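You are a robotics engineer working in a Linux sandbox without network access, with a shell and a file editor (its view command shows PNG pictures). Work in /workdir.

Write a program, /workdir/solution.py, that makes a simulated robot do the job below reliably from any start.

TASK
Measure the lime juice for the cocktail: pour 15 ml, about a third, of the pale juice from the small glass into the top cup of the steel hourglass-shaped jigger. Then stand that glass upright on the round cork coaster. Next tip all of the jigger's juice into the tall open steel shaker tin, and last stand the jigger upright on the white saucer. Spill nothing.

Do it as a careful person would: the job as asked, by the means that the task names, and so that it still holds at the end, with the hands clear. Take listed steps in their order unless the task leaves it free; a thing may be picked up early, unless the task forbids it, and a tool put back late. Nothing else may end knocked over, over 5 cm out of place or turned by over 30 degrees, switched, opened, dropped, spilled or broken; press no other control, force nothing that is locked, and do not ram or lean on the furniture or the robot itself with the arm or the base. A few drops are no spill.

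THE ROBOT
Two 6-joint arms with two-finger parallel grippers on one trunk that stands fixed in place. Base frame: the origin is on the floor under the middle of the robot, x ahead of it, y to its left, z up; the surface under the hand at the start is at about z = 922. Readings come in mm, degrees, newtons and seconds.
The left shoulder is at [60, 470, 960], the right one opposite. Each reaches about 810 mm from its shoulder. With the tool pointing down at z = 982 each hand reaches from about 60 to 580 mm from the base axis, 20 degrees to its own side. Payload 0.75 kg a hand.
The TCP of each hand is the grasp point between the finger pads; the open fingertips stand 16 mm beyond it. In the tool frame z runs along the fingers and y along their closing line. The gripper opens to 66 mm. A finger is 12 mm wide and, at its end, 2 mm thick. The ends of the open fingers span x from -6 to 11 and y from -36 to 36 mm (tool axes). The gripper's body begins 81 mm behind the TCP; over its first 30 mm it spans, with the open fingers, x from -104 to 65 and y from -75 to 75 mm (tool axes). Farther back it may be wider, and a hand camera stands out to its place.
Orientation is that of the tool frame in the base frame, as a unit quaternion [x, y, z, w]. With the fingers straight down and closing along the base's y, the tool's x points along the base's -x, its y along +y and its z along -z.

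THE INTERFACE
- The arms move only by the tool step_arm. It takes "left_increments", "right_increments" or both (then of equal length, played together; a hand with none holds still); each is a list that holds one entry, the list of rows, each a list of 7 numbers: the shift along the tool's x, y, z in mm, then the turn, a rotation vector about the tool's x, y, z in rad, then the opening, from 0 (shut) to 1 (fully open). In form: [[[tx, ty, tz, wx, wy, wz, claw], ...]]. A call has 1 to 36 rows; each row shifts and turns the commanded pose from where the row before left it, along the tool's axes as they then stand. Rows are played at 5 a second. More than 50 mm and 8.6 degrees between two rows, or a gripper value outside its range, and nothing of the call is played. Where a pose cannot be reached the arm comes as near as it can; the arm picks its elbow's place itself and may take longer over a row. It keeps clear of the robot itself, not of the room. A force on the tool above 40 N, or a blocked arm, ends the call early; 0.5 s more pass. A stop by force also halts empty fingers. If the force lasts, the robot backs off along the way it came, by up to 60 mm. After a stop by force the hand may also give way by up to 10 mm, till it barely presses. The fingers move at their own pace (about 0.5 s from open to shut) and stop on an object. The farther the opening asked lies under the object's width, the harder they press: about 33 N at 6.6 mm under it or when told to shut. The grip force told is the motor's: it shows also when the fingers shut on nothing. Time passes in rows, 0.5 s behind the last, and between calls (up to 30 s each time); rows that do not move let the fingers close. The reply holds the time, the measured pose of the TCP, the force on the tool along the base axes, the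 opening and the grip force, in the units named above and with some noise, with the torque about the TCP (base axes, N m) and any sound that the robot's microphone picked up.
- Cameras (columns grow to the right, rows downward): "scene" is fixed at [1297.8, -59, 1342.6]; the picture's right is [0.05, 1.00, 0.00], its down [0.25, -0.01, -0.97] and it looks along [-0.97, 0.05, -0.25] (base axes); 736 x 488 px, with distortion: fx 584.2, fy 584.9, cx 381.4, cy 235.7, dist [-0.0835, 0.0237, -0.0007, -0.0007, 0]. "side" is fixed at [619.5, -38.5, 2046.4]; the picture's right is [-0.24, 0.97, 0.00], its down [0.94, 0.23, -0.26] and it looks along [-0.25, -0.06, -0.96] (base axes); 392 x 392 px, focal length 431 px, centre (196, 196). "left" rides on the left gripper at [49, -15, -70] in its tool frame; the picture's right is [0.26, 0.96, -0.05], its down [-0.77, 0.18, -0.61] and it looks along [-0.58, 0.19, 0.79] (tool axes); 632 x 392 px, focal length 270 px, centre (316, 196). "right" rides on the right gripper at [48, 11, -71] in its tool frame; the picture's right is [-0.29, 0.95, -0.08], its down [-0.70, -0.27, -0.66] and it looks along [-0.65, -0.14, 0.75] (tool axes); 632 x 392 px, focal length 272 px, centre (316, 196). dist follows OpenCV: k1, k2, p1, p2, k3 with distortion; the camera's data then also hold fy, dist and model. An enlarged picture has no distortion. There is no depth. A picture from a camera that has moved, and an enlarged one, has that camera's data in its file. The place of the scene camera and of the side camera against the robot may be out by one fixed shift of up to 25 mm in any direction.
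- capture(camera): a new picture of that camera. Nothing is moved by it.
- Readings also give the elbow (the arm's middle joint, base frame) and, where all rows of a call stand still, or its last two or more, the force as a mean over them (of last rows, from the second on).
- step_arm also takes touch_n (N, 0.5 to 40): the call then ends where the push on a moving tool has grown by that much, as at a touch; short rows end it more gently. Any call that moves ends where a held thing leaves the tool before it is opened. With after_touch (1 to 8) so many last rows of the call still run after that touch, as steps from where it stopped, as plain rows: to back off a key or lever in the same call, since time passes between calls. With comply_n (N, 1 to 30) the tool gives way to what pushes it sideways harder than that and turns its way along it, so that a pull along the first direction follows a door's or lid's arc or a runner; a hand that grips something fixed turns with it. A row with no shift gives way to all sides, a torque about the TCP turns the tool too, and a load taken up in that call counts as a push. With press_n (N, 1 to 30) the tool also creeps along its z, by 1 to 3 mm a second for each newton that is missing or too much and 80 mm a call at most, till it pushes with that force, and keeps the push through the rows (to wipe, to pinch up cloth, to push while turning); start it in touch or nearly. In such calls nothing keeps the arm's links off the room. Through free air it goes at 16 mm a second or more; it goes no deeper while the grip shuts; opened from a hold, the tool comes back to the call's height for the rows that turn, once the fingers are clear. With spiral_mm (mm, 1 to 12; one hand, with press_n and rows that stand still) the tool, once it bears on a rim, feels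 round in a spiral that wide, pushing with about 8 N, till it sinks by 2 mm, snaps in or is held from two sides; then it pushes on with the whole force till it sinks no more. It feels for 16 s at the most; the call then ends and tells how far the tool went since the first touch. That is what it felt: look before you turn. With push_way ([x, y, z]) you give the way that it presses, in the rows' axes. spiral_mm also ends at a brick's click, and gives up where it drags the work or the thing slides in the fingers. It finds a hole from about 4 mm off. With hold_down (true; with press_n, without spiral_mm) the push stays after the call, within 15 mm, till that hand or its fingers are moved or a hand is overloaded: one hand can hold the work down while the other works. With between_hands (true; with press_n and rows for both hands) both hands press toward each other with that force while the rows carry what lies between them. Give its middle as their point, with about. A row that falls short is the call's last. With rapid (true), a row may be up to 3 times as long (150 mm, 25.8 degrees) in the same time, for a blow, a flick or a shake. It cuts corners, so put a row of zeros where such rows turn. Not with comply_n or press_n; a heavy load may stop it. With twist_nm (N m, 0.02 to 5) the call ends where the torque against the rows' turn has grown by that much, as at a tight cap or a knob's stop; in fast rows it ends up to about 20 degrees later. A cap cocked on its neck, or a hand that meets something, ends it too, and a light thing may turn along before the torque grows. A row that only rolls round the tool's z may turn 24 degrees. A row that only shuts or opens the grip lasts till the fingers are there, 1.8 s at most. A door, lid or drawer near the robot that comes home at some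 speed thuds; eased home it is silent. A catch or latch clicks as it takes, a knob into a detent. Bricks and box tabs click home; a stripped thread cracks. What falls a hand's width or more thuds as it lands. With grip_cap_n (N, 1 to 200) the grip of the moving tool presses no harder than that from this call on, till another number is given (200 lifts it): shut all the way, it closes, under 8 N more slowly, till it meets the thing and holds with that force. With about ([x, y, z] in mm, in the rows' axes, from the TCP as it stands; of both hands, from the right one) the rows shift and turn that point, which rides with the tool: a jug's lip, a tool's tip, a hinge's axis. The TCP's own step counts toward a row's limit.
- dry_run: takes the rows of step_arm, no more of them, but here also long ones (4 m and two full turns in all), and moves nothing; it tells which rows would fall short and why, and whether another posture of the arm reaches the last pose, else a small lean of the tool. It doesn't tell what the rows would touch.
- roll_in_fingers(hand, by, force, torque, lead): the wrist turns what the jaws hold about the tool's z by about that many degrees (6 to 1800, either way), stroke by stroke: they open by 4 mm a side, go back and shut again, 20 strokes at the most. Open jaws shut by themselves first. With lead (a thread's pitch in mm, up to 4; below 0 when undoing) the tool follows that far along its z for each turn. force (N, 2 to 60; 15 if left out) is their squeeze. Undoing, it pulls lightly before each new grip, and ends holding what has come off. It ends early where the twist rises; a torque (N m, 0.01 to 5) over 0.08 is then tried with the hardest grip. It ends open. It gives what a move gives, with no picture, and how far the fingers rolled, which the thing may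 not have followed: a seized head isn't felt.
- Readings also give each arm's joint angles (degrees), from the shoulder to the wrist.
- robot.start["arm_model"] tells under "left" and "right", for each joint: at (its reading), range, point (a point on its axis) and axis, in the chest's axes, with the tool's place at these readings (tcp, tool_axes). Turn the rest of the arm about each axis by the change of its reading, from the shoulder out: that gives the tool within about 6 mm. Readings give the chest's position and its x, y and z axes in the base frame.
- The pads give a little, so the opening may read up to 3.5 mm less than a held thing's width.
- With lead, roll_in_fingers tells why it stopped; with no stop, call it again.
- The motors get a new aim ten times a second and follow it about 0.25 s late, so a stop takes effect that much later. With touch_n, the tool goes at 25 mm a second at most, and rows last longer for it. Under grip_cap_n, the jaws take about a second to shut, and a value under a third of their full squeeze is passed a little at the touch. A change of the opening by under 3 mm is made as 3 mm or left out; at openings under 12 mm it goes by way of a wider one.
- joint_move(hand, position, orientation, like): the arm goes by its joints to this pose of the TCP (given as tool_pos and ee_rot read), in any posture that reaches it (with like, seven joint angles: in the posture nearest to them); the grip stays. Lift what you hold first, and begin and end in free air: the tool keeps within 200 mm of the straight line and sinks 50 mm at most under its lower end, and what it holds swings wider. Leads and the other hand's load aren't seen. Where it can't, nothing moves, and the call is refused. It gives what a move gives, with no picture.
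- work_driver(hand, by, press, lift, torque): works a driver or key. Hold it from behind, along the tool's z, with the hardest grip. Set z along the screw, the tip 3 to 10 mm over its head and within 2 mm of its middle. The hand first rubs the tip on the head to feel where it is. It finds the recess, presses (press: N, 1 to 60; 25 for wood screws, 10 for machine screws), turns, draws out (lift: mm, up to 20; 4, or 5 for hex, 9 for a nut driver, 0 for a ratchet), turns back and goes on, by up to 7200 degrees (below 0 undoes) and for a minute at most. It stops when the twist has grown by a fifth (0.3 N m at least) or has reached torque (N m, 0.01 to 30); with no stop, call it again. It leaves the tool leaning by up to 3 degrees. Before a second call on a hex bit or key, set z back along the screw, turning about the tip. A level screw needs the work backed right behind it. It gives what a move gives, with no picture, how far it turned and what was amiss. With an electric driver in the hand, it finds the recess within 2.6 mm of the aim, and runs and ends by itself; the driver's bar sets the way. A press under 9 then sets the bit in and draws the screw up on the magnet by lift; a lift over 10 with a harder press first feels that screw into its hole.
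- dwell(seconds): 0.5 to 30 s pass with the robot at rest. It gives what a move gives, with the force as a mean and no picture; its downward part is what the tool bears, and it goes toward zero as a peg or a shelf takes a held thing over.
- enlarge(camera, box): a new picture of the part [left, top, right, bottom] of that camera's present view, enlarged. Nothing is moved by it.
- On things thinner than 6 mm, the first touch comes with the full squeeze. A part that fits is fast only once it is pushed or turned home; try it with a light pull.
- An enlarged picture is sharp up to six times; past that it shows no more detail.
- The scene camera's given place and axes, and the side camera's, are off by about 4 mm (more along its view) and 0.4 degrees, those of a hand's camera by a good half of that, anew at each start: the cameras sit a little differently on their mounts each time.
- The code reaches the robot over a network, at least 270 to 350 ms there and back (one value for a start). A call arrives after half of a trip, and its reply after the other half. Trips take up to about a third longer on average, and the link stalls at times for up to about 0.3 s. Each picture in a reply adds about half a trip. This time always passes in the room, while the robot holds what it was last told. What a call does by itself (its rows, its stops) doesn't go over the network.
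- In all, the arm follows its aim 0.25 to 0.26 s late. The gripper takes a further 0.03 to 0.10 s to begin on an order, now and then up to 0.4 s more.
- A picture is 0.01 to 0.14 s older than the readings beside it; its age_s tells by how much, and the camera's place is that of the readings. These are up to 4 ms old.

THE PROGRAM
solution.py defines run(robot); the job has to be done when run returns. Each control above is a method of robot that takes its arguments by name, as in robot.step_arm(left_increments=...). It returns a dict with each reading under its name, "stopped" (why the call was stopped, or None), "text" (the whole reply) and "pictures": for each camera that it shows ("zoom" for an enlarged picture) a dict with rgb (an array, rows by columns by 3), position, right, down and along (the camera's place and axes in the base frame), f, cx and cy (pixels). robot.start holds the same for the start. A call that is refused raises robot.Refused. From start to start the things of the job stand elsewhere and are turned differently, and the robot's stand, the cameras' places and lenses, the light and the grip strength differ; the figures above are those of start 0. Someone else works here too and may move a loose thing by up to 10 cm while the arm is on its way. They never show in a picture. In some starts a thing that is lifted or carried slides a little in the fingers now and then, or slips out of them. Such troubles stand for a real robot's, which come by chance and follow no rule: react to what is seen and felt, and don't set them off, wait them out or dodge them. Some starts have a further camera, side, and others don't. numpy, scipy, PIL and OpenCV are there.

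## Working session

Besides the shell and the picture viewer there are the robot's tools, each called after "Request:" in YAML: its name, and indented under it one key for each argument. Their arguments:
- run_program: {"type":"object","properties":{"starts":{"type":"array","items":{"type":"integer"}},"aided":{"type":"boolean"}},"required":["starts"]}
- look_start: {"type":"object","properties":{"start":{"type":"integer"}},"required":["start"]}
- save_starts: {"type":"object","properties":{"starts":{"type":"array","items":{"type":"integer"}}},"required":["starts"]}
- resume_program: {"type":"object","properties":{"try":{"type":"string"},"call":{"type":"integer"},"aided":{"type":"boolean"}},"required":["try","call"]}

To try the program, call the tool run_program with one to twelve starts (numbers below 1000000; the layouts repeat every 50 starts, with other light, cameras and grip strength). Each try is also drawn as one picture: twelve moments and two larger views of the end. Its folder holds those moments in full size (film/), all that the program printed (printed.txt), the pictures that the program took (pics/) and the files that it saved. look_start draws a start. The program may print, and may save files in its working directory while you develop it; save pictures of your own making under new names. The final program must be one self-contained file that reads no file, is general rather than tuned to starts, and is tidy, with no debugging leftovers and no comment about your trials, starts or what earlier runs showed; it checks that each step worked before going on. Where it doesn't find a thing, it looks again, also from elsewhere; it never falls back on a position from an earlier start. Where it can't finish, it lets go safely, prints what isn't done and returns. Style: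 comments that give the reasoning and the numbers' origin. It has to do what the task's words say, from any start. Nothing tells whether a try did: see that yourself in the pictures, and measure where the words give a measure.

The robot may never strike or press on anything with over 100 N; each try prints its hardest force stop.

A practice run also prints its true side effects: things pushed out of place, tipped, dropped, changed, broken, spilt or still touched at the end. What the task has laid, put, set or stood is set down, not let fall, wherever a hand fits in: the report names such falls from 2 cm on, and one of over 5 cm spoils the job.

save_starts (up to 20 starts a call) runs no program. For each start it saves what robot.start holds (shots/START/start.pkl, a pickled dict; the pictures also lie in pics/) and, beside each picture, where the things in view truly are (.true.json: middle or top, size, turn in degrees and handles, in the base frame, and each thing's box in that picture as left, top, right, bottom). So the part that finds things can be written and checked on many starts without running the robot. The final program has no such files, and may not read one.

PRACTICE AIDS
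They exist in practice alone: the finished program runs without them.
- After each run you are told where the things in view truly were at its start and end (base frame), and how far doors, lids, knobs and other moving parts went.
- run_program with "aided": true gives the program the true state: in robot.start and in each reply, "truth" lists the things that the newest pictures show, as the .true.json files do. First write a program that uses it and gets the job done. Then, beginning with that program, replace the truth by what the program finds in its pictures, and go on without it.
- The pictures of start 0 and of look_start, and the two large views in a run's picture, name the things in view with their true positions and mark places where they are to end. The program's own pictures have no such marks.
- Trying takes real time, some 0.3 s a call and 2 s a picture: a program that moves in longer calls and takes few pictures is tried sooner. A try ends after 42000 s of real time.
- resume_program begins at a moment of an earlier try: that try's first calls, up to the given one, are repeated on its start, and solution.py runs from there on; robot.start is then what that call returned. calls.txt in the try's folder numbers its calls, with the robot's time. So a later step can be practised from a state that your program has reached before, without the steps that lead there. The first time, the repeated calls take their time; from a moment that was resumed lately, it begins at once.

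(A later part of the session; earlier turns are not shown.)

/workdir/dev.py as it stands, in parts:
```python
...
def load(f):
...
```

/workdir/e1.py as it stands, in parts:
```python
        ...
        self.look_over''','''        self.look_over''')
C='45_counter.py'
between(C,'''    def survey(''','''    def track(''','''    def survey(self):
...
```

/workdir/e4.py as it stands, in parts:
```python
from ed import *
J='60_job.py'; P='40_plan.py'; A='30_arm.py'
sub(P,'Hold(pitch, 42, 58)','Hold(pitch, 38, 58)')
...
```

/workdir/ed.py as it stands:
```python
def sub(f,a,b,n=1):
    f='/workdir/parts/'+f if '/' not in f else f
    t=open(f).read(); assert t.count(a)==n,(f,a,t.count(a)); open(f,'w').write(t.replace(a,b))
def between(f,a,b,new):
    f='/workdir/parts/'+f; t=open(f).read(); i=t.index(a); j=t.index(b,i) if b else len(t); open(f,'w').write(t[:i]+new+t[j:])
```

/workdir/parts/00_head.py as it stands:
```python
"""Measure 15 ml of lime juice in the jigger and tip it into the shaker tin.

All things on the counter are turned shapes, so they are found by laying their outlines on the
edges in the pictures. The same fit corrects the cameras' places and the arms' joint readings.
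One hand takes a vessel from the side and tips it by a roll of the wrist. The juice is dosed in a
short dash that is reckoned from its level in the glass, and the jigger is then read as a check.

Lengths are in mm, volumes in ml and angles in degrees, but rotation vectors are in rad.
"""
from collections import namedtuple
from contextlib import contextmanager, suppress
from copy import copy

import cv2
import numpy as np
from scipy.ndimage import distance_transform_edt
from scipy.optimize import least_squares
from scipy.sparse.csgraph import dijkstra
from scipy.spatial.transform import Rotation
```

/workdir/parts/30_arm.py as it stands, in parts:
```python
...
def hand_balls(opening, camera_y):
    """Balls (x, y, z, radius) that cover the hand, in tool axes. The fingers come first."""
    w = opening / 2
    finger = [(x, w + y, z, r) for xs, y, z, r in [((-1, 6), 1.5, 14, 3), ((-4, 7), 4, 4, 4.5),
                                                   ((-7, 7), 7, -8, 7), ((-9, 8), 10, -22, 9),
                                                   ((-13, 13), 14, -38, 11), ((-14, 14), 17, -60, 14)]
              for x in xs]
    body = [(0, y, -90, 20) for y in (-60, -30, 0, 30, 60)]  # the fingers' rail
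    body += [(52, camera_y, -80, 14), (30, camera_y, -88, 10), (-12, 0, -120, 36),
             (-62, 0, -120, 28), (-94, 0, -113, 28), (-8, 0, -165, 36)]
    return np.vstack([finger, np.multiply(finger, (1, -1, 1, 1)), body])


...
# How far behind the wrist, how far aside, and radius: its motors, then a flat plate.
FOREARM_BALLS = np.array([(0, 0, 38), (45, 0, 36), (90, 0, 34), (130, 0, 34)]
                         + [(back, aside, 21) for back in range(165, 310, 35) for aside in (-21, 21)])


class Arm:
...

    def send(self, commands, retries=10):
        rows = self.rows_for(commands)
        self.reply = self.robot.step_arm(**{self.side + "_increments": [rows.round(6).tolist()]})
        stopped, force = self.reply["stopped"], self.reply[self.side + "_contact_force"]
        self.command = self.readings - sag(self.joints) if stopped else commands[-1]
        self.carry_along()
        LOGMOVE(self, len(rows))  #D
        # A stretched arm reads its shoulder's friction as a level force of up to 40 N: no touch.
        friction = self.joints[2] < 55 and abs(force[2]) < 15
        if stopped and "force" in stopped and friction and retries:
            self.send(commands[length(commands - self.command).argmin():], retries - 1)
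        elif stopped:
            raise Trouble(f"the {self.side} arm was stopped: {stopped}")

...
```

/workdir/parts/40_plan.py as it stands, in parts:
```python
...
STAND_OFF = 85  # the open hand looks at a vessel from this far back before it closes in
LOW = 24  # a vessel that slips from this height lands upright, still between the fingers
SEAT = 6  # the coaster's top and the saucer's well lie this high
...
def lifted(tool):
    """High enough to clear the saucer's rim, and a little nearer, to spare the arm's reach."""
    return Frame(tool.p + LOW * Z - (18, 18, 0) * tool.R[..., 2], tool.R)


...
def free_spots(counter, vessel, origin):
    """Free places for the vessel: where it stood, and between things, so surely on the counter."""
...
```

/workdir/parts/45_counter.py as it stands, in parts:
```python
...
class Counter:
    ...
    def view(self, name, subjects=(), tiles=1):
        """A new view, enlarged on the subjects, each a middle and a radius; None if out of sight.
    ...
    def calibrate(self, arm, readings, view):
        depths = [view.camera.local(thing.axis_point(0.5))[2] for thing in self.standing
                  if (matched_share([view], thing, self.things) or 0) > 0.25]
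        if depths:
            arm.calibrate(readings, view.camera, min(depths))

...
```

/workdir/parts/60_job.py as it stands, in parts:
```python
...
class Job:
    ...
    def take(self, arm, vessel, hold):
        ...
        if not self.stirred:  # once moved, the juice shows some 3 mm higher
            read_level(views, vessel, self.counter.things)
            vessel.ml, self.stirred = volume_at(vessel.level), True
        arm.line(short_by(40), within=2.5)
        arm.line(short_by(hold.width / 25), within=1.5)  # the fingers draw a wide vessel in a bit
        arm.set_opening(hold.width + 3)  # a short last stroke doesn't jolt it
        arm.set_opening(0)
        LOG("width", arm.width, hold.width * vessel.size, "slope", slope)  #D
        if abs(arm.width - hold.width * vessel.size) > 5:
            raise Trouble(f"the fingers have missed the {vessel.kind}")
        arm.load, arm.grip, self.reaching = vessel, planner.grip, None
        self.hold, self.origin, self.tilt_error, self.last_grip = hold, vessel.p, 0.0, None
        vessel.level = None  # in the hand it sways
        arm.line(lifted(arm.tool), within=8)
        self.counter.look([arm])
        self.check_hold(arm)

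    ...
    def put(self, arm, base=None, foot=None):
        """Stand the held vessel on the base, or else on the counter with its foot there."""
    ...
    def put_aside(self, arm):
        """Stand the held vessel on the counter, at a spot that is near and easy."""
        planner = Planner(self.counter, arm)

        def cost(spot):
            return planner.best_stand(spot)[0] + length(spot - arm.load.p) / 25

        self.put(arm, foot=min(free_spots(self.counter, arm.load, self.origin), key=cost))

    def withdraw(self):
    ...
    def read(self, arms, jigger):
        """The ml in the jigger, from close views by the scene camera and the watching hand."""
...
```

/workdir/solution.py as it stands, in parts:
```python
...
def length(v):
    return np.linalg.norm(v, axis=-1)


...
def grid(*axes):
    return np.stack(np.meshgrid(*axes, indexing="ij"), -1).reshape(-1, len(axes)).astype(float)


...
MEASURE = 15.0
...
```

Request:
run_program:
  starts: [83,85,86,120,121,122]

```text
start 83: the program ran to its end; ended at 682 s after 342 calls; force stops 0; side effects: none; picture: runs/045_start83/film.png
truly, at the start (base frame, mm): lime juice glass middle [380.0, -240.0, 962.0], turned 140.0 degrees; jigger middle [459.0, -249.0, 987.0], turned -142.0 degrees; coaster top [368.0, -26.0, 932.0], turned 76.0 degrees; shaker tin middle [530.0, -327.0, 1009.0], turned -7.0 degrees; salt saucer top [722.0, -195.0, 933.0], turned 127.0 degrees; orange liqueur bottle middle [433.0, -424.0, 1035.0], turned 144.0 degrees; lime middle [342.0, 522.0, 950.0], turned 125.0 degrees; lime wheel middle [412.0, 432.0, 944.0], turned 118.0 degrees; lime middle [325.0, 601.0, 950.0], turned -165.0 degrees; garnish board middle [302.0, 316.0, 950.0], turned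 95.0 degrees; egg middle [354.0, 303.0, 962.0], turned -43.0 degrees; salt cup middle [454.0, 530.0, 952.0], turned 80.0 degrees; lime wheel middle [470.0, 435.0, 944.0], turned 93.0 degrees; terracotta dish middle [424.0, 270.0, 962.0], turned 93.0 degrees; cutting board middle [469.0, 340.0, 934.0], turned 94.0 degrees; lime half middle [535.0, 439.0, 957.0], turned 133.0 degrees
truly, at the end (base frame, mm): lime juice glass middle [367.0, -24.0, 968.0], turned 165.0 degrees; jigger middle [725.0, -193.0, 994.0], turned -123.0 degrees; coaster top [368.0, -26.0, 932.0], turned 76.0 degrees; shaker tin middle [530.0, -327.0, 1009.0], turned -7.0 degrees; salt saucer top [722.0, -195.0, 933.0], turned 127.0 degrees; orange liqueur bottle middle [433.0, -424.0, 1035.0], turned 144.0 degrees; lime middle [342.0, 522.0, 950.0], turned 125.0 degrees; bottle pourer middle [589.0, -468.0, 1299.0], turned 136.0 degrees; lime middle [325.0, 601.0, 950.0], turned -165.0 degrees; garnish board middle [302.0, 316.0, 950.0], turned 95.0 degrees; lime wheel middle [412.0, 432.0, 944.0], turned 118.0 degrees; egg middle [354.0, 303.0, 962.0], turned -43.0 degrees; salt cup middle [454.0, 530.0, 952.0], turned 80.0 degrees; lime wheel middle [470.0, 435.0, 944.0], turned 93.0 degrees; mezcal bottle middle [589.0, -468.0, 1101.0], turned 136.0 degrees; terracotta dish middle [424.0, 270.0, 962.0], turned 93.0 degrees
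Trying again: the glass has been moved.
Trying again: the jigger is not where it was.
Trying again: the coaster has been moved.
Trying again: the jigger has been moved.
Trying again: the tin has been moved.
Trying again: the saucer has been moved.
Done, with 14.2 ml.

start 85: the program ran to its end; ended at 927 s after 435 calls; force stops 0; side effects: none; picture: runs/045_start85/film.png
truly, at the start (base frame, mm): lime juice glass middle [388.0, -57.0, 948.0], turned -174.0 degrees; jigger middle [400.0, 53.0, 973.0], turned 134.0 degrees; coaster top [465.0, 186.0, 918.0], turned 41.0 degrees; shaker tin middle [607.0, -159.0, 995.0], turned 116.0 degrees; salt saucer top [641.0, 50.0, 918.0], turned 98.0 degrees; ice cube middle [393.0, -629.0, 1001.0], turned 145.0 degrees; ice cube middle [437.0, -620.0, 1001.0], turned 67.0 degrees; ice cube middle [392.0, -632.0, 977.0], turned 112.0 degrees; ice cube middle [378.0, -672.0, 1001.0], turned -168.0 degrees; ice cube middle [433.0, -621.0, 977.0], turned 92.0 degrees; ice cube middle [422.0, -663.0, 1001.0], turned 160.0 degrees; ice cube middle [395.0, -632.0, 953.0], turned 147.0 degrees; ice cube middle [381.0, -674.0, 977.0], turned -147.0 degrees; ice cube middle [422.0, -663.0, 977.0], turned 126.0 degrees; ice cube middle [467.0, -654.0, 1001.0], turned 6.0 degrees; ice bucket middle [422.0, -663.0, 967.0], turned 131.0 degrees
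truly, at the end (base frame, mm): lime juice glass middle [469.0, 180.0, 954.0], turned 178.0 degrees; jigger middle [643.0, 48.0, 979.0], turned 80.0 degrees; coaster top [465.0, 186.0, 918.0], turned 41.0 degrees; shaker tin middle [607.0, -159.0, 995.0], turned 116.0 degrees; salt saucer top [641.0, 50.0, 918.0], turned 98.0 degrees; ice cube middle [393.0, -629.0, 1001.0], turned 145.0 degrees; ice cube middle [437.0, -620.0, 1001.0], turned 67.0 degrees; ice cube middle [378.0, -672.0, 1001.0], turned -168.0 degrees; ice cube middle [392.0, -632.0, 977.0], turned 112.0 degrees; ice cube middle [422.0, -663.0, 1001.0], turned 160.0 degrees; ice cube middle [433.0, -621.0, 977.0], turned 92.0 degrees; ice cube middle [381.0, -674.0, 977.0], turned -147.0 degrees; ice cube middle [395.0, -632.0, 953.0], turned 147.0 degrees; ice cube middle [422.0, -663.0, 977.0], turned 126.0 degrees; ice cube middle [467.0, -654.0, 1001.0], turned 6.0 degrees; ice cube middle [408.0, -705.0, 1001.0], turned -118.0 degrees
Trying again: the glass has been moved.
Trying again: the jigger has been moved.
Trying again: the glass has slid in the fingers.
Trying again: the glass has slid in the fingers.
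Trying again: the coaster is not where it was.
Trying again: the jigger has been moved.
Trying again: the tin has been moved.
Trying again: the saucer is not where it was.
Done, with 14.7 ml.

start 86: the program ran to its end; ended at 867 s after 368 calls; force stops 0; side effects: none; picture: runs/045_start86/film.png
truly, at the start (base frame, mm): lime juice glass middle [337.0, -190.0, 947.0], turned 21.0 degrees; jigger middle [408.0, -76.0, 972.0], turned -169.0 degrees; coaster top [356.0, 47.0, 916.0], turned 23.0 degrees; shaker tin middle [448.0, -177.0, 994.0], turned 73.0 degrees; salt saucer top [621.0, -113.0, 917.0], turned -27.0 degrees; bottle pourer middle [469.0, -424.0, 1283.0], turned 132.0 degrees; orange liqueur bottle middle [365.0, -366.0, 1020.0], turned 152.0 degrees; mezcal bottle middle [469.0, -424.0, 1086.0], turned 132.0 degrees; garnish board middle [373.0, 436.0, 934.0], turned 93.0 degrees; egg middle [423.0, 422.0, 946.0], turned -39.0 degrees; lime middle [383.0, 637.0, 934.0], turned 120.0 degrees; terracotta dish middle [493.0, 386.0, 946.0], turned 91.0 degrees; lime wheel middle [488.0, 548.0, 929.0], turned 116.0 degrees; martini glass middle [473.0, 246.0, 993.0], turned 59.0 degrees; cutting board middle [541.0, 454.0, 919.0], turned 92.0 degrees; lime middle [373.0, 717.0, 934.0], turned -170.0 degrees
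truly, at the end (base frame, mm): lime juice glass middle [357.0, 50.0, 952.0], turned 34.0 degrees; jigger middle [363.0, -89.0, 972.0], turned -125.0 degrees; coaster top [356.0, 48.0, 916.0], turned 23.0 degrees; shaker tin middle [448.0, -177.0, 994.0], turned 73.0 degrees; salt saucer top [621.0, -113.0, 917.0], turned -27.0 degrees; bottle pourer middle [469.0, -424.0, 1283.0], turned 132.0 degrees; orange liqueur bottle middle [365.0, -366.0, 1020.0], turned 152.0 degrees; mezcal bottle middle [469.0, -424.0, 1086.0], turned 132.0 degrees; garnish board middle [373.0, 436.0, 934.0], turned 93.0 degrees; egg middle [423.0, 422.0, 946.0], turned -39.0 degrees; lime middle [383.0, 637.0, 934.0], turned 120.0 degrees; terracotta dish middle [493.0, 386.0, 946.0], turned 91.0 degrees; martini glass middle [473.0, 246.0, 993.0], turned 59.0 degrees; lime wheel middle [488.0, 548.0, 929.0], turned 116.0 degrees; lime middle [373.0, 717.0, 934.0], turned -170.0 degrees; cutting board middle [541.0, 454.0, 919.0], turned 92.0 degrees
no side
Trying again: the glass has been moved.
Trying again: the jigger has been moved.
Trying again: the coaster is not where it was.
Trying again: the jigger has been moved.
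Trying again: the tin is not where it was.
Trying again: the right hand has no room to set the jigger down.
Trying again: the fingers have missed the jigger.
Trying again: the fingers have missed the jigger.
Trying again: the fingers have missed the jigger.
Trying again: the fingers have missed the jigger.
Trying again: the fingers have missed the jigger.
Trying again: the fingers have missed the jigger.
Giving up: the fingers have missed the jigger.
Not done: stand the jigger on the saucer.

start 120: the program ran to its end; ended at 659 s after 315 calls; force stops 0; side effects: none; picture: runs/045_start120/film.png
truly, at the start (base frame, mm): lime juice glass middle [489.0, -83.0, 946.0], turned -132.0 degrees; jigger middle [447.0, 25.0, 971.0], turned -31.0 degrees; coaster top [491.0, 157.0, 916.0], turned -120.0 degrees; shaker tin middle [661.0, -124.0, 993.0], turned -94.0 degrees; salt saucer top [651.0, 32.0, 916.0], turned 91.0 degrees; garnish board middle [451.0, 482.0, 934.0], turned 101.0 degrees; egg middle [503.0, 476.0, 946.0], turned -42.0 degrees; orange liqueur bottle middle [487.0, -283.0, 1019.0], turned 65.0 degrees; martini glass middle [557.0, 326.0, 993.0], turned 72.0 degrees; terracotta dish middle [577.0, 450.0, 946.0], turned 99.0 degrees; bottle cap middle [483.0, 260.0, 922.0], turned 84.0 degrees; lime wheel middle [548.0, 610.0, 928.0], turned 124.0 degrees; lime middle [475.0, 707.0, 934.0], turned 122.0 degrees; bottle pourer middle [645.0, -362.0, 1283.0], turned 166.0 degrees; mezcal bottle middle [645.0, -362.0, 1085.0], turned 166.0 degrees; cutting board middle [615.0, 525.0, 918.0], turned 100.0 degrees
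truly, at the end (base frame, mm): lime juice glass middle [494.0, 153.0, 952.0], turned -143.0 degrees; jigger middle [658.0, 30.0, 977.0], turned -43.0 degrees; coaster top [491.0, 157.0, 916.0], turned -120.0 degrees; shaker tin middle [661.0, -124.0, 993.0], turned -94.0 degrees; salt saucer top [651.0, 32.0, 916.0], turned 91.0 degrees; garnish board middle [451.0, 482.0, 934.0], turned 101.0 degrees; egg middle [503.0, 476.0, 946.0], turned -42.0 degrees; orange liqueur bottle middle [487.0, -283.0, 1019.0], turned 65.0 degrees; bottle pourer middle [645.0, -362.0, 1283.0], turned 166.0 degrees; martini glass middle [557.0, 326.0, 993.0], turned 72.0 degrees; terracotta dish middle [577.0, 450.0, 946.0], turned 99.0 degrees; lime middle [475.0, 707.0, 934.0], turned 122.0 degrees
Trying again: the glass has been moved.
Trying again: the jigger has been moved.
Trying again: the coaster is not where it was.
Trying again: the jigger has been moved.
Trying again: the tin has been moved.
Done, with 14.7 ml.

start 121: the program ran to its end; ended at 614 s after 251 calls; force stops 0; side effects: none; picture: runs/045_start121/film.png
truly, at the start (base frame, mm): lime juice glass middle [323.0, -65.0, 955.0], turned 89.0 degrees; jigger middle [442.0, -75.0, 980.0], turned -153.0 degrees; coaster top [337.0, 128.0, 925.0], turned 18.0 degrees; shaker tin middle [480.0, -171.0, 1002.0], turned -13.0 degrees; salt saucer top [614.0, 3.0, 925.0], turned -110.0 degrees; egg middle [376.0, 485.0, 955.0], turned -50.0 degrees; garnish board middle [326.0, 500.0, 942.0], turned 92.0 degrees; bottle pourer middle [473.0, -352.0, 1292.0], turned 153.0 degrees; mezcal bottle middle [473.0, -352.0, 1094.0], turned 153.0 degrees; terracotta dish middle [445.0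, 447.0, 955.0], turned 90.0 degrees; ice cube middle [395.0, -671.0, 1008.0], turned 147.0 degrees; ice cube middle [439.0, -660.0, 1008.0], turned 69.0 degrees; orange liqueur bottle middle [366.0, -240.0, 1028.0], turned 157.0 degrees; martini glass middle [442.0, 268.0, 1002.0], turned 73.0 degrees; lime wheel middle [443.0, 609.0, 937.0], turned 115.0 degrees; ice cube middle [381.0, -714.0, 1008.0], turned -166.0 degrees
truly, at the end (base frame, mm): lime juice glass middle [335.0, 127.0, 961.0], turned 137.0 degrees; jigger middle [619.0, 7.0, 986.0], turned -116.0 degrees; coaster top [337.0, 128.0, 925.0], turned 18.0 degrees; shaker tin middle [480.0, -171.0, 1002.0], turned -13.0 degrees; salt saucer top [614.0, 3.0, 925.0], turned -110.0 degrees; bottle pourer middle [473.0, -352.0, 1292.0], turned 153.0 degrees; egg middle [376.0, 485.0, 955.0], turned -50.0 degrees; garnish board middle [326.0, 500.0, 942.0], turned 92.0 degrees; mezcal bottle middle [473.0, -352.0, 1094.0], turned 153.0 degrees; ice cube middle [395.0, -671.0, 1008.0], turned 147.0 degrees; terracotta dish middle [445.0, 447.0, 955.0], turned 90.0 degrees; ice cube middle [439.0, -660.0, 1008.0], turned 69.0 degrees; martini glass middle [442.0, 268.0, 1002.0], turned 73.0 degrees; ice cube middle [381.0, -714.0, 1008.0], turned -166.0 degrees; orange liqueur bottle middle [366.0, -240.0, 1028.0], turned 157.0 degrees; ice cube middle [435.0, -662.0, 984.0], turned 94.0 degrees
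no side
Trying again: the glass has been moved.
Trying again: the jigger has been moved.
Trying again: the coaster is not where it was.
Trying again: the jigger has been moved.
Trying again: the tin has been moved.
Trying again: the saucer has been moved.
Done, with 14.5 ml.

start 122: the program ran to its end; ended at 633 s after 328 calls; force stops 0; side effects: none; picture: runs/045_start122/film.png
truly, at the start (base frame, mm): lime juice glass middle [463.0, -117.0, 964.0], turned 177.0 degrees; jigger middle [443.0, 56.0, 989.0], turned -157.0 degrees; coaster top [405.0, 174.0, 934.0], turned -173.0 degrees; shaker tin middle [568.0, -221.0, 1011.0], turned -89.0 degrees; salt saucer top [579.0, 7.0, 934.0], turned 79.0 degrees; garnish board middle [401.0, 481.0, 951.0], turned 94.0 degrees; egg middle [452.0, 468.0, 964.0], turned -49.0 degrees; orange liqueur bottle middle [388.0, -276.0, 1037.0], turned 74.0 degrees; ice cube middle [431.0, -666.0, 1017.0], turned 73.0 degrees; martini glass middle [487.0, 299.0, 1011.0], turned 21.0 degrees; ice cube middle [377.0, -723.0, 1017.0], turned -163.0 degrees; terracotta dish middle [522.0, 433.0, 964.0], turned 92.0 degrees; bottle cap middle [377.0, 279.0, 940.0], turned 107.0 degrees; ice cube middle [421.0, -710.0, 1017.0], turned 165.0 degrees; lime wheel middle [513.0, 595.0, 946.0], turned 117.0 degrees; ice bucket middle [421.0, -710.0, 983.0], turned 137.0 degrees
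truly, at the end (base frame, mm): lime juice glass middle [409.0, 169.0, 970.0], turned -153.0 degrees; jigger middle [582.0, 6.0, 995.0], turned -164.0 degrees; coaster top [406.0, 173.0, 934.0], turned -173.0 degrees; shaker tin middle [568.0, -221.0, 1011.0], turned -89.0 degrees; salt saucer top [579.0, 7.0, 934.0], turned 79.0 degrees; garnish board middle [401.0, 481.0, 951.0], turned 94.0 degrees; ice cube middle [388.0, -679.0, 1017.0], turned 150.0 degrees; egg middle [452.0, 468.0, 964.0], turned -49.0 degrees; orange liqueur bottle middle [388.0, -276.0, 1037.0], turned 74.0 degrees; ice cube middle [431.0, -666.0, 1017.0], turned 73.0 degrees; bottle pourer middle [594.0, -340.0, 1301.0], turned 121.0 degrees; ice cube middle [377.0, -723.0, 1017.0], turned -163.0 degrees; ice cube middle [428.0, -668.0, 993.0], turned 98.0 degrees; martini glass middle [487.0, 299.0, 1011.0], turned 21.0 degrees; ice cube middle [421.0, -710.0, 1017.0], turned 165.0 degrees; ice cube middle [380.0, -725.0, 993.0], turned -141.0 degrees
Trying again: the glass has been moved.
Trying again: the left arm has no free way.
Trying again: the coaster has been moved.
Trying again: the jigger has been moved.
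Trying again: the tin has been moved.
Trying again: the saucer has been moved.
Done, with 14.6 ml.
```

```bash
cd /workdir; d=runs/045_start86; grep -nE "FAKE|TROUBLE|leg|put|POURED|width|lower|MOVED|STOP|pour|give" $d/log.txt | cut -c1-170 | sed -n '24,50p'; echo; d=runs/045_start85; grep -nE "TROUBLE|leg|put|POURED|width|lower|MOVED|STOP|pour|give|SLID" $d/log.txt | cut -c1-170 | sed -n '5,44p'; grep -h "give room" runs/045*/log.txt | grep -v "\[0. 0. 0.\]"
```

```text
184:[102] put 0.24 40.00 0.00
193:[104] lower [-2.7 -6.9 -7.2 -7.8 -7.8]
194:[104] lowered [2.3 2.8 1.2] 1.39
202:[123] leg jigger 6.75 (0, 1) right Hold(pitch=40, height=74, width=17) take 0.62 pour 1.10 put 5.04 [ 623.  -113.1  911.5]
203:[123] FAKE take jigger [55.8 75.4  0. ]
205:[125]   track jigger -0.01 found 72.78 [-54. -72.   0.] MOVED
210:[125] TROUBLE the jigger has been moved
212:[126] give room [0. 0. 0.] 0.00 0.00
213:[126] give room [0. 0. 0.] 0.00 0.00
221:[147] leg jigger 6.56 (0, 1) right Hold(pitch=40, height=74, width=17) take 0.69 pour 1.10 put 4.77 [ 623.  -113.2  911.5]
232:[151] width 20.10 17.05 slope 0.00
239:[152] FAKE bring_to tin [11.4 30.7  0. ]
240:[152] pour 1.69 [-20.  70.  32.  40.]
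244:[154]   track tin 0.04 found 236.02 [-12. -30.   0.] MOVED
250:[155] TROUBLE the tin is not where it was
256:[156] give room [0. 0. 0.] 0.00 0.00
257:[156] give room [0. 0. 0.] 0.37 0.00
263:[159] pour 1.00 [-60.  70.  32.  40.]
289:[164] FAKE put saucer [-35.3 -14.4   0. ]
290:[164] put 1000000000.30 -36.00 0.00
291:[164] TROUBLE the right hand has no room to set the jigger down
293:[164]   track saucer 0.03 found 340.49 [36. 15.  0.] MOVED
299:[165] give room [0. 0. 0.] 0.00 0.00
300:[165] give room [0. 0. 0.] 0.01 0.00
301:[166] put 0.18 24.00 0.00
309:[168] lower [ -4.   -8.2 -10.2 -10.1 -10.3]
310:[168] lowered [ 2.7 -0.2 -2. ] 0.98

36:[62] give room [0. 0. 0.] 0.00 0.00
43:[73] leg glass 1.85 (0, 1) left Hold(pitch=35, height=36, width=58) take 0.77 pour 0.79 put 0.29 [471.5 190.  920.7]
55:[77] width 57.80 58.05 slope 0.00
62:[79] pour 0.53 [-140.   40.   21.   19.]
66:[83]   load 3 [20.  -0.  16.7] 0.00 SLID
67:[83]   track jigger 0.04 found 162.79 [42. -6.  0.] MOVED
73:[84] TROUBLE the jigger has been moved
79:[86] give room [0. 0. 0.] 0.00 0.00
80:[86] give room [0. 0. 0.] 0.72 0.00
86:[89] TROUBLE the glass has slid in the fingers
92:[90] give room [0. 0. 0.] 0.00 0.00
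93:[90] give room [0. 0. 0.] 0.18 0.00
94:[90] put 0.35 -80.00 0.00
102:[92] lower [-3.6 -4.2 -4.3 -4.3]
103:[92] lowered [ 1.8 -2.2  2.8] 0.92
111:[101] leg glass 3.76 (0, 1) left Hold(pitch=35, height=36, width=58) take 2.68 pour 0.79 put 0.30 [471.9 190.2 920.7]
122:[105] width 58.80 58.05 slope 0.00
123:[106]   load 3 [12.5  1.  14.7] 0.00 SLID
124:[106]   load 3 [ 2.   0.4 -2. ] 0.00 SLID
129:[107] TROUBLE the glass has slid in the fingers
135:[108] give room [0. 0. 0.] 0.00 0.00
136:[108] give room [0. 0. 0.] 0.77 0.00
137:[108] put 0.73 -72.00 0.00
140:[110]   load 3 [ 1.  -1.1 -0.9] 0.00 SLID
146:[111] lower [-5.9 -6.8 -6.8 -6.9]
147:[111] lowered [-2.5 -3.2 -0.5] 1.46
155:[121] leg glass 3.54 (0, 1) left Hold(pitch=35, height=36, width=58) take 2.45 pour 0.79 put 0.30 [471.7 190.  920.7]
166:[124] width 58.10 58.05 slope 0.00
167:[125]   load 3 [ 1.  -0.3  1.7] 0.00 SLID
173:[127] pour 0.41 [-140.   40.   21.   19.]
209:[136] POURED 9.45
235:[143] POURED 14.68
237:[144] FAKE put coaster [-64.6 -13.1   0. ]
238:[144] put 0.21 -60.00 0.00
241:[145]   load 3 [-5.1  2.3  3.5] 0.00 SLID
242:[146]   track coaster -0.03 found 361.57 [66. 12.  0.] MOVED
243:[146]   load 3 [ 2.8  0.3 -1.5] 0.00 SLID
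248:[147] TROUBLE the coaster is not where it was
254:[148] give room [0. 0. 0.] 0.00 0.00
255:[148] give room [0. 0. 0.] 0.60 0.00
```

```bash
cd /workdir; d=runs/045_start86; sed -n '310,360p' $d/log.txt | grep -v errors | cut -c1-170 | head -32; grep -h "width" $d/log.txt; grep -h -A14 "height=116" runs/0[2-4]*/log.txt | grep -E "leg|width" | cut -c1-130 | head -20
```

```text
[168] lowered [ 2.7 -0.2 -2. ] 0.98
[168]    
[169] look right jigger tool [ 0.2 -0.5 -0.6] [ 0.   0.  -0.1] shares [0.6 0.4]
[169]    v099_look
[170] route right 200 0.26
[170]    v101_look
[171] leg jigger 3.79 (0, 1) right Hold(pitch=36, height=116, width=43) take 1.18 pour inf put 2.61 [ 623.  -113.1  911.5]
[172] route right 200 0.03
[173] look right jigger tool [ 0.1 -0.4  2.4] [-0.1 -0.1 -0.1] shares [ 0.7 -1. ]
[173]    v102_look
[174] look right jigger tool [-0.2 -0.2 -1.3] [0.1 0.1 0.1] shares [0.6 0.4]
[174]    v104_look
[175] look right jigger tool [ 0.1  0.3 -0.1] [ 0.  -0.   0.1] shares [0.6 0.4]
[175]    v106_look
[175] width 38.10 43.12 slope 0.00
[175] TROUBLE the fingers have missed the jigger
[175]    v108_look
[175] give room [0. 0. 0.] 0.00 0.00
[175] give room [0. 0. 0.] 0.00 0.00
[176] route right 200 0.00
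[176]    v109_look
[178] leg jigger 3.82 (0, 1) right Hold(pitch=36, height=116, width=43) take 1.18 pour inf put 2.64 [ 623.  -113.1  911.5]
[179] route right 200 0.00
[179] look right jigger tool [-0.  -0.6  1.5] [-0.1 -0.  -0.2] shares [ 0.7 -1. ]
[179]    v110_look
[180] look right jigger tool [-0.1 -0.3 -1.3] [0.1 0.1 0.1] shares [0.7 0.4]
[180]    v112_look
[181] look right jigger tool [-0.   0.4 -0.1] [ 0. -0.  0.] shares [0.7 0.4]
[181]    v114_look
[181] width 38.10 43.12 slope 0.00
[181] TROUBLE the fingers have missed the jigger
[181]    v116_look
[48] leg glass 1.92 (0, 1) right Hold(pitch=35, height=36, width=58) take 0.79 pour 0.87 put 0.27 [356.   46.3 911.5]
[63] leg glass 1.92 (0, 1) right Hold(pitch=35, height=36, width=58) take 0.78 pour 0.87 put 0.27 [356.9  46.1 911.5]
[66] width 58.00 58.01 slope 0.00
[123] leg jigger 6.75 (0, 1) right Hold(pitch=40, height=74, width=17) take 0.62 pour 1.10 put 5.04 [ 623.  -113.1  911.5]
[147] leg jigger 6.56 (0, 1) right Hold(pitch=40, height=74, width=17) take 0.69 pour 1.10 put 4.77 [ 623.  -113.2  911.5]
[151] width 20.10 17.05 slope 0.00
[171] leg jigger 3.79 (0, 1) right Hold(pitch=36, height=116, width=43) take 1.18 pour inf put 2.61 [ 623.  -113.1  911.5]
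[175] width 38.10 43.12 slope 0.00
[178] leg jigger 3.82 (0, 1) right Hold(pitch=36, height=116, width=43) take 1.18 pour inf put 2.64 [ 623.  -113.1  911.5]
[181] width 38.10 43.12 slope 0.00
[184] leg jigger 3.85 (0, 1) right Hold(pitch=36, height=116, width=43) take 1.18 pour inf put 2.66 [ 623.  -113.2  911.5]
[187] width 38.10 43.12 slope 0.00
[190] leg jigger 3.85 (0, 1) right Hold(pitch=36, height=116, width=43) take 1.18 pour inf put 2.67 [ 623.  -113.1  911.5]
[194] width 38.10 43.12 slope 0.00
[197] leg jigger 3.83 (0, 1) right Hold(pitch=36, height=116, width=43) take 1.17 pour inf put 2.66 [ 623.  -113.1  911.5]
[200] width 38.10 43.12 slope 0.00
[203] leg jigger 3.83 (0, 1) right Hold(pitch=36, height=116, width=43) take 1.18 pour inf put 2.65 [ 623.  -113.1  911.5]
[207] width 38.10 43.12 slope 0.00
[210] leg jigger 3.85 (0, 1) right Hold(pitch=36, height=116, width=43) take 1.18 pour inf put 2.67 [ 623.  -113.1  911.5]
[214] width 38.10 43.12 slope 0.00
[122] leg jigger 24.77 (0, 1) right Hold(pitch=30, height=116, width=43) take 1.15 pour inf put 23.62 [672.2 -71.8 923.1]
[124] width 38.20 42.83 slope 0.00
[133] leg jigger 17.79 (0, 1) right Hold(pitch=24, height=116, width=43) take 1.29 pour inf put 16.49 [666.6 -94.6 926.1]
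[135] width 38.90 42.92 slope 0.00
[171] leg jigger 3.79 (0, 1) right Hold(pitch=36, height=116, width=43) take 1.18 pour inf put 2.61 [ 623.  -113.1  911.5]
[175] width 38.10 43.12 slope 0.00
[178] leg jigger 3.82 (0, 1) right Hold(pitch=36, height=116, width=43) take 1.18 pour inf put 2.64 [ 623.  -113.1  911.5]
[181] width 38.10 43.12 slope 0.00
[184] leg jigger 3.85 (0, 1) right Hold(pitch=36, height=116, width=43) take 1.18 pour inf put 2.66 [ 623.  -113.2  911.5]
[187] width 38.10 43.12 slope 0.00
[190] leg jigger 3.85 (0, 1) right Hold(pitch=36, height=116, width=43) take 1.18 pour inf put 2.67 [ 623.  -113.1  911.5]
[194] width 38.10 43.12 slope 0.00
[197] leg jigger 3.83 (0, 1) right Hold(pitch=36, height=116, width=43) take 1.17 pour inf put 2.66 [ 623.  -113.1  911.5]
[200] width 38.10 43.12 slope 0.00
[203] leg jigger 3.83 (0, 1) right Hold(pitch=36, height=116, width=43) take 1.18 pour inf put 2.65 [ 623.  -113.1  911.5]
[207] width 38.10 43.12 slope 0.00
[210] leg jigger 3.85 (0, 1) right Hold(pitch=36, height=116, width=43) take 1.18 pour inf put 2.67 [ 623.  -113.1  911.5]
[214] width 38.10 43.12 slope 0.00
```

```bash
cd /workdir; python3 - <<'E'
from ed import *
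J='60_job.py'
sub(J,'''        if abs(arm.width - hold.width * vessel.size) > 5:
''','''        if not -8 < arm.width - hold.width * vessel.size < 6:  # the pads give, most on a rim
''')
E
python3 build.py final; awk 'length>100{print FILENAME": "FNR": "$0}' solution.py; python3 -m pyflakes solution.py; python3 -m pycodestyle --max-line-length=100 solution.py 2>&1 | head; cat build.py
```

```text
1822 lines
solution.py: 651:                                                    ((-13, 13), 14, -38, 11), ((-14, 14), 17, -60, 14)]
solution.py: 662:                          + [(back, aside, 21) for back in range(165, 310, 35) for aside in (-21, 21)])
solution.py: 967:         # Away from the job's things the counter holds others, up to 170 mm tall, that aren't sought.
solution.py: 1086:         """The harm if the vessel slipped there: none while it is low and surely over the counter."""
solution.py: 1449:             arm.calibrate(arm.readings, view.camera, length((arm.load or subject).p - view.camera.p))
solution.py: 1807:         steps = {f"measure 15 ml (the jigger got {self.poured:.0f})": abs(self.poured - MEASURE) < 3,
python3.13: No module named pycodestyle
"build.py [final] [extra files]: join the parts into solution.py"
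import glob,sys,re
final='final' in sys.argv
fs=[f for f in sorted(glob.glob('/workdir/parts/*.py')) if not(final and 'debug' in f)]+[a for a in sys.argv[1:] if a.endswith('.py')]
t='\n\n\n'.join(open(f).read().strip('\n') for f in fs)+'\n'
if final: t=''.join(l for l in t.splitlines(True) if not l.rstrip().endswith('#D'))
compile(t,'solution.py','exec')
open('/workdir/solution.py','w').write(t); print(len(t.splitlines()),'lines')
python3.13: No module named pyflakes
```

```bash
cd /workdir; python3 - <<'E'
from ed import *
A='30_arm.py'; J='60_job.py'; C='45_counter.py'; P='40_plan.py'
sub('00_head.py','''One hand takes a vessel from the side and tips it by a roll of the wrist. The juice is dosed in a
short dash that is reckoned from its level in the glass, and the jigger is then read as a check.
''','''One hand takes a vessel from the side and tips it by a roll of the wrist. Most of the measure is
poured by reckoning from the level in the glass; the jigger is then read by sight and topped up.
''')
between(A,'    finger = [(x, w + y, z, r) for xs','    body = [(0, y, -90','''    pairs = [((-1, 6), 1.5, 14, 3), ((-4, 7), 4, 4, 4.5), ((-7, 7), 7, -8, 7),
             ((-9, 8), 10, -22, 9), ((-13, 13), 14, -38, 11), ((-14, 14), 17, -60, 14)]
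    finger = [(x, opening / 2 + y, z, r) for xs, y, z, r in pairs for x in xs]
''')
sub(A,"    w = opening / 2\n","")
sub(A,'''FOREARM_BALLS = np.array([(0, 0, 38), (45, 0, 36), (90, 0, 34), (130, 0, 34)]
                         + [(back, aside, 21) for back in range(165, 310, 35) for aside in (-21, 21)])
''','''FOREARM_BALLS = np.vstack([(0, 0, 38), (45, 0, 36), (90, 0, 34), (130, 0, 34),
                           grid(range(165, 310, 35), (-21, 21), [21])])
''')
sub(A,'''    def send(self, commands, retries=10):
''','''    def send(self, commands, retries=10):
        """Make one call of step_arm, and go on after a stop that can't have been a touch."""
''')
sub(P,"        # Away from the job's things the counter holds others, up to 170 mm tall, that aren't sought.\n","        # Away from the job's things stand others, up to 170 mm tall, that aren't sought.\n")
sub(P,'''"""The harm if the vessel slipped there: none while it is low and surely over the counter."""''','''"""The harm of a fall from these places: least if low and surely over the counter."""''')
sub(P,"LOW = 24  # a vessel that slips from this height lands upright, still between the fingers","LOW = 24  # where there is room a vessel is carried this low: just above the saucer's rim")
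sub(P,'''"""High enough to clear the saucer's rim, and a little nearer, to spare the arm's reach."""''','''"""The tool at carrying height, and a little nearer, to spare the arm's reach."""''')
sub(C,'''            arm.calibrate(arm.readings, view.camera, length((arm.load or subject).p - view.camera.p))
''','''            depth = length((arm.load or subject).p - view.camera.p)
            arm.calibrate(arm.readings, view.camera, depth)
''')
sub(J,'''        steps = {f"measure 15 ml (the jigger got {self.poured:.0f})": abs(self.poured - MEASURE) < 3,
''','''        steps = {f"measure 15 ml (it was {self.poured:.0f})": abs(self.poured - MEASURE) < 3,
''')
sub(J,'''        self.put(arm, foot=min(free_spots(self.counter, arm.load, self.origin), key=cost))
''','''        spots = free_spots(self.counter, arm.load, self.origin)
        self.put(arm, foot=min(spots, key=cost, default=self.origin))
''')
E
python3 build.py final; awk 'length>100{print FILENAME": "FNR": "$0}' solution.py; python3 build.py; python3 - <<'E'
import glob,re,collections
d=collections.defaultdict(list)
for r in sorted(glob.glob('/workdir/runs/0*_start*')):
    m=re.search(r'(\d+)_start(\d+)',r)
    try: t=open(r+'/printed.txt').read()
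    except: continue
    if int(m[1])>=30: d[int(m[2])%50].append(m[1]+('+' if 'Done,' in t else '-'))
print({k:d[k] for k in range(40)})
E
```

```text
1823 lines
1906 lines
{0: ['039+'], 1: ['039-', '040-', '041-', '042+'], 2: ['036+'], 3: ['030-', '031-', '032-', '039+'], 4: ['033-', '034+'], 5: ['033-', '034+'], 6: ['033-', '034-'], 7: ['033-', '034+'], 8: ['035-', '037+'], 9: ['035+'], 10: ['035-', '036+'], 11: ['035+'], 12: ['035-', '037+'], 13: ['035-', '036+'], 14: ['035-', '036+'], 15: ['035+'], 16: ['037+'], 17: ['037+', '038-'], 18: ['039+'], 19: ['037+'], 20: ['037+', '045+'], 21: ['042+', '045+'], 22: ['042+', '045+'], 23: ['042+'], 24: ['039+'], 25: ['042+'], 26: ['042+'], 27: ['043+'], 28: ['043+'], 29: ['043+'], 30: ['043+'], 31: ['043+'], 32: ['043+'], 33: ['044+', '045+'], 34: ['044-'], 35: ['044-', '045+'], 36: ['044-', '045-'], 37: ['039+'], 38: ['044+'], 39: ['044+']}
```

Request:
run_program:
  starts: [106,117,108,112,134,136]

```text
start 106: the program ran to its end; ended at 387 s after 199 calls; force stops 0; side effects: none; picture: runs/046_start106/film.png
truly, at the start (base frame, mm): 
truly, at the end (base frame, mm): lime juice glass middle [338.0, 137.0, 954.0], turned -116.0 degrees; jigger middle [603.0, -9.0, 980.0], turned 100.0 degrees; coaster top [338.0, 139.0, 918.0], turned -73.0 degrees; shaker tin middle [525.0, -205.0, 995.0], turned 78.0 degrees; salt saucer top [601.0, -9.0, 919.0], turned 13.0 degrees; bottle pourer middle [542.0, -374.0, 1285.0], turned -175.0 degrees; egg middle [365.0, 453.0, 948.0], turned -51.0 degrees; garnish board middle [315.0, 467.0, 936.0], turned 93.0 degrees; terracotta dish middle [435.0, 418.0, 948.0], turned 92.0 degrees; ice cube middle [386.0, -682.0, 1001.0], turned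 142.0 degrees; martini glass middle [419.0, 264.0, 995.0], turned 23.0 degrees; ice cube middle [428.0, -667.0, 1001.0], turned 94.0 degrees; lime wheel middle [428.0, 580.0, 930.0], turned 117.0 degrees; orange liqueur bottle middle [357.0, -232.0, 1021.0], turned 124.0 degrees; mezcal bottle middle [542.0, -374.0, 1087.0], turned -175.0 degrees; ice cube middle [425.0, -668.0, 977.0], turned 61.0 degrees
Done, with 14.4 ml.

start 117: the program ran to its end; ended at 433 s after 228 calls; force stops 0; side effects: none; picture: runs/046_start117/film.png
truly, at the start (base frame, mm): 
truly, at the end (base frame, mm): 
Done, with 14.3 ml.

start 108: the program ran to its end; ended at 411 s after 211 calls; force stops 0; side effects: none; picture: runs/046_start108/film.png
truly, at the start (base frame, mm): 
truly, at the end (base frame, mm): 
Done, with 14.4 ml.

start 112: the program ran to its end; ended at 414 s after 210 calls; force stops 0; side effects: none; picture: runs/046_start112/film.png
truly, at the start (base frame, mm): lime juice glass middle [392.0, -92.0, 955.0], turned -6.0 degrees; jigger middle [379.0, -8.0, 980.0], turned -76.0 degrees; coaster top [464.0, 110.0, 925.0], turned 105.0 degrees; shaker tin middle [526.0, -231.0, 1002.0], turned -3.0 degrees; salt saucer top [571.0, -80.0, 925.0], turned -101.0 degrees; garnish board middle [354.0, 446.0, 942.0], turned 93.0 degrees; egg middle [404.0, 432.0, 955.0], turned -45.0 degrees; orange liqueur bottle middle [412.0, -322.0, 1028.0], turned 79.0 degrees; terracotta dish middle [474.0, 397.0, 955.0], turned 91.0 degrees; lime wheel middle [467.0, 559.0, 937.0], turned 116.0 degrees; martini glass middle [464.0, 280.0, 1002.0], turned 71.0 degrees; lime middle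 [383.0, 662.0, 942.0], turned 121.0 degrees; bottle pourer middle [557.0, -365.0, 1292.0], turned -179.0 degrees; mezcal bottle middle [557.0, -365.0, 1094.0], turned -179.0 degrees; cutting board middle [521.0, 465.0, 927.0], turned 92.0 degrees; lime wheel middle [525.0, 560.0, 937.0], turned 91.0 degrees
truly, at the end (base frame, mm): lime juice glass middle [465.0, 109.0, 961.0], turned -22.0 degrees; jigger middle [576.0, -80.0, 986.0], turned -107.0 degrees; coaster top [464.0, 110.0, 925.0], turned 105.0 degrees; shaker tin middle [526.0, -231.0, 1002.0], turned -3.0 degrees; salt saucer top [571.0, -80.0, 925.0], turned -101.0 degrees; bottle pourer middle [557.0, -365.0, 1292.0], turned -179.0 degrees; garnish board middle [354.0, 446.0, 942.0], turned 93.0 degrees; orange liqueur bottle middle [412.0, -322.0, 1028.0], turned 79.0 degrees; egg middle [404.0, 432.0, 955.0], turned -45.0 degrees; martini glass middle [464.0, 280.0, 1002.0], turned 71.0 degrees; mezcal bottle middle [557.0, -365.0, 1094.0], turned -179.0 degrees; terracotta dish middle [474.0, 397.0, 955.0], turned 91.0 degrees; lime wheel middle [467.0, 559.0, 937.0], turned 116.0 degrees; lime middle [383.0, 662.0, 942.0], turned 121.0 degrees; ice cube middle [414.0, -759.0, 1008.0], turned 133.0 degrees; ice cube middle [458.0, -750.0, 1008.0], turned 85.0 degrees
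Done, with 15.7 ml.

start 134: the program ran to its end; ended at 432 s after 207 calls; force stops 0; side effects: none; picture: runs/046_start134/film.png
truly, at the start (base frame, mm): lime juice glass middle [398.0, 127.0, 951.0], turned -48.0 degrees; jigger middle [402.0, 208.0, 976.0], turned -180.0 degrees; coaster top [449.0, 367.0, 921.0], turned 89.0 degrees; shaker tin middle [519.0, 183.0, 998.0], turned -97.0 degrees; salt saucer top [718.0, 130.0, 922.0], turned 45.0 degrees; ice cube middle [467.0, -573.0, 1004.0], turned 146.0 degrees; ice cube middle [453.0, -616.0, 1004.0], turned -167.0 degrees; ice cube middle [511.0, -563.0, 1004.0], turned 68.0 degrees; ice cube middle [497.0, -606.0, 1004.0], turned 161.0 degrees; ice cube middle [507.0, -564.0, 980.0], turned 93.0 degrees; bottle cap middle [484.0, 453.0, 927.0], turned 118.0 degrees; ice cube middle [497.0, -606.0, 980.0], turned 127.0 degrees; ice cube middle [484.0, -649.0, 1004.0], turned -117.0 degrees; coaster middle [449.0, 367.0, 918.0], turned 89.0 degrees; martini glass middle [549.0, 526.0, 998.0], turned 61.0 degrees; ice bucket middle [497.0, -606.0, 970.0], turned 132.0 degrees
truly, at the end (base frame, mm): lime juice glass middle [452.0, 364.0, 957.0], turned -96.0 degrees; jigger middle [718.0, 129.0, 983.0], turned 122.0 degrees; coaster top [450.0, 366.0, 921.0], turned 89.0 degrees; shaker tin middle [519.0, 183.0, 998.0], turned -97.0 degrees; salt saucer top [718.0, 130.0, 922.0], turned 45.0 degrees; ice cube middle [467.0, -573.0, 1004.0], turned 146.0 degrees; ice cube middle [453.0, -616.0, 1004.0], turned -167.0 degrees; ice cube middle [511.0, -563.0, 1004.0], turned 68.0 degrees; ice cube middle [497.0, -606.0, 1004.0], turned 161.0 degrees; ice cube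 middle [484.0, -649.0, 1004.0], turned -117.0 degrees; ice cube middle [507.0, -564.0, 980.0], turned 93.0 degrees; ice cube middle [497.0, -606.0, 980.0], turned 127.0 degrees; martini glass middle [549.0, 526.0, 998.0], turned 61.0 degrees; ice cube middle [487.0, -648.0, 980.0], turned -101.0 degrees; coaster middle [450.0, 366.0, 918.0], turned 89.0 degrees; ice cube middle [541.0, -597.0, 1004.0], turned 7.0 degrees
Done, with 16.4 ml.

start 136: the program ran to its end; ended at 424 s after 222 calls; force stops 0; side effects: none; picture: runs/046_start136/film.png
truly, at the start (base frame, mm): lime juice glass middle [337.0, -190.0, 947.0], turned 21.0 degrees; jigger middle [408.0, -76.0, 972.0], turned -169.0 degrees; coaster top [356.0, 47.0, 916.0], turned 23.0 degrees; shaker tin middle [448.0, -177.0, 994.0], turned 73.0 degrees; salt saucer top [621.0, -113.0, 917.0], turned -27.0 degrees; bottle pourer middle [469.0, -424.0, 1283.0], turned 132.0 degrees; orange liqueur bottle middle [365.0, -366.0, 1020.0], turned 152.0 degrees; mezcal bottle middle [469.0, -424.0, 1086.0], turned 132.0 degrees; garnish board middle [373.0, 436.0, 934.0], turned 93.0 degrees; egg middle [423.0, 422.0, 946.0], turned -39.0 degrees; lime middle [383.0, 637.0, 934.0], turned 120.0 degrees; terracotta dish middle [493.0, 386.0, 946.0], turned 91.0 degrees; lime wheel middle [488.0, 548.0, 929.0], turned 116.0 degrees; martini glass middle [473.0, 246.0, 993.0], turned 59.0 degrees; cutting board middle [541.0, 454.0, 919.0], turned 92.0 degrees; lime middle [373.0, 717.0, 934.0], turned -170.0 degrees
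truly, at the end (base frame, mm): lime juice glass middle [354.0, 48.0, 952.0], turned 34.0 degrees; jigger middle [622.0, -111.0, 978.0], turned -106.0 degrees; coaster top [356.0, 48.0, 916.0], turned 23.0 degrees; shaker tin middle [448.0, -177.0, 994.0], turned 73.0 degrees; salt saucer top [621.0, -113.0, 917.0], turned -27.0 degrees; bottle pourer middle [469.0, -424.0, 1283.0], turned 132.0 degrees; orange liqueur bottle middle [365.0, -366.0, 1020.0], turned 152.0 degrees; mezcal bottle middle [469.0, -424.0, 1086.0], turned 132.0 degrees; garnish board middle [373.0, 436.0, 934.0], turned 93.0 degrees; egg middle [423.0, 422.0, 946.0], turned -39.0 degrees; lime middle [383.0, 637.0, 934.0], turned 120.0 degrees; terracotta dish middle [493.0, 386.0, 946.0], turned 91.0 degrees; lime wheel middle [488.0, 548.0, 929.0], turned 116.0 degrees; martini glass middle [473.0, 246.0, 993.0], turned 59.0 degrees; lime middle [373.0, 717.0, 934.0], turned -170.0 degrees; cutting board middle [541.0, 454.0, 919.0], turned 92.0 degrees
Done, with 15.5 ml.
```

```bash
cd /workdir; fs=""; for s in 106 117 108 112 134 136; do fs="$fs $(ls runs/046_start$s/v*_read.pkl | tail -1)"; done; python3 - $fs <<'E'
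import sys,pickle,cv2,numpy as np
ims=[]
for f in sys.argv[1:]:
    d=pickle.load(open(f,'rb')); im=cv2.imdecode(d['png'],1)[...,::-1]; ims.append(cv2.resize(im,(330,330)))
cv2.imwrite('pics/m.jpg',np.vstack([np.hstack(ims[:3]),np.hstack(ims[3:])]))
E
grep -h POURED runs/046*/log.txt | tr '\n' ' '; python3 build.py final
```

```text
[72] POURED 8.37 [78] POURED 14.42 [75] POURED 10.57 [82] POURED 14.42 [81] POURED 10.24 [87] POURED 15.71 [78] POURED 9.28 [84] POURED 12.08 [90] POURED 14.27 [74] POURED 10.12 [79] POURED 16.42 [71] POURED 10.74 [76] POURED 13.82 [82] POURED 15.55 1823 lines
```

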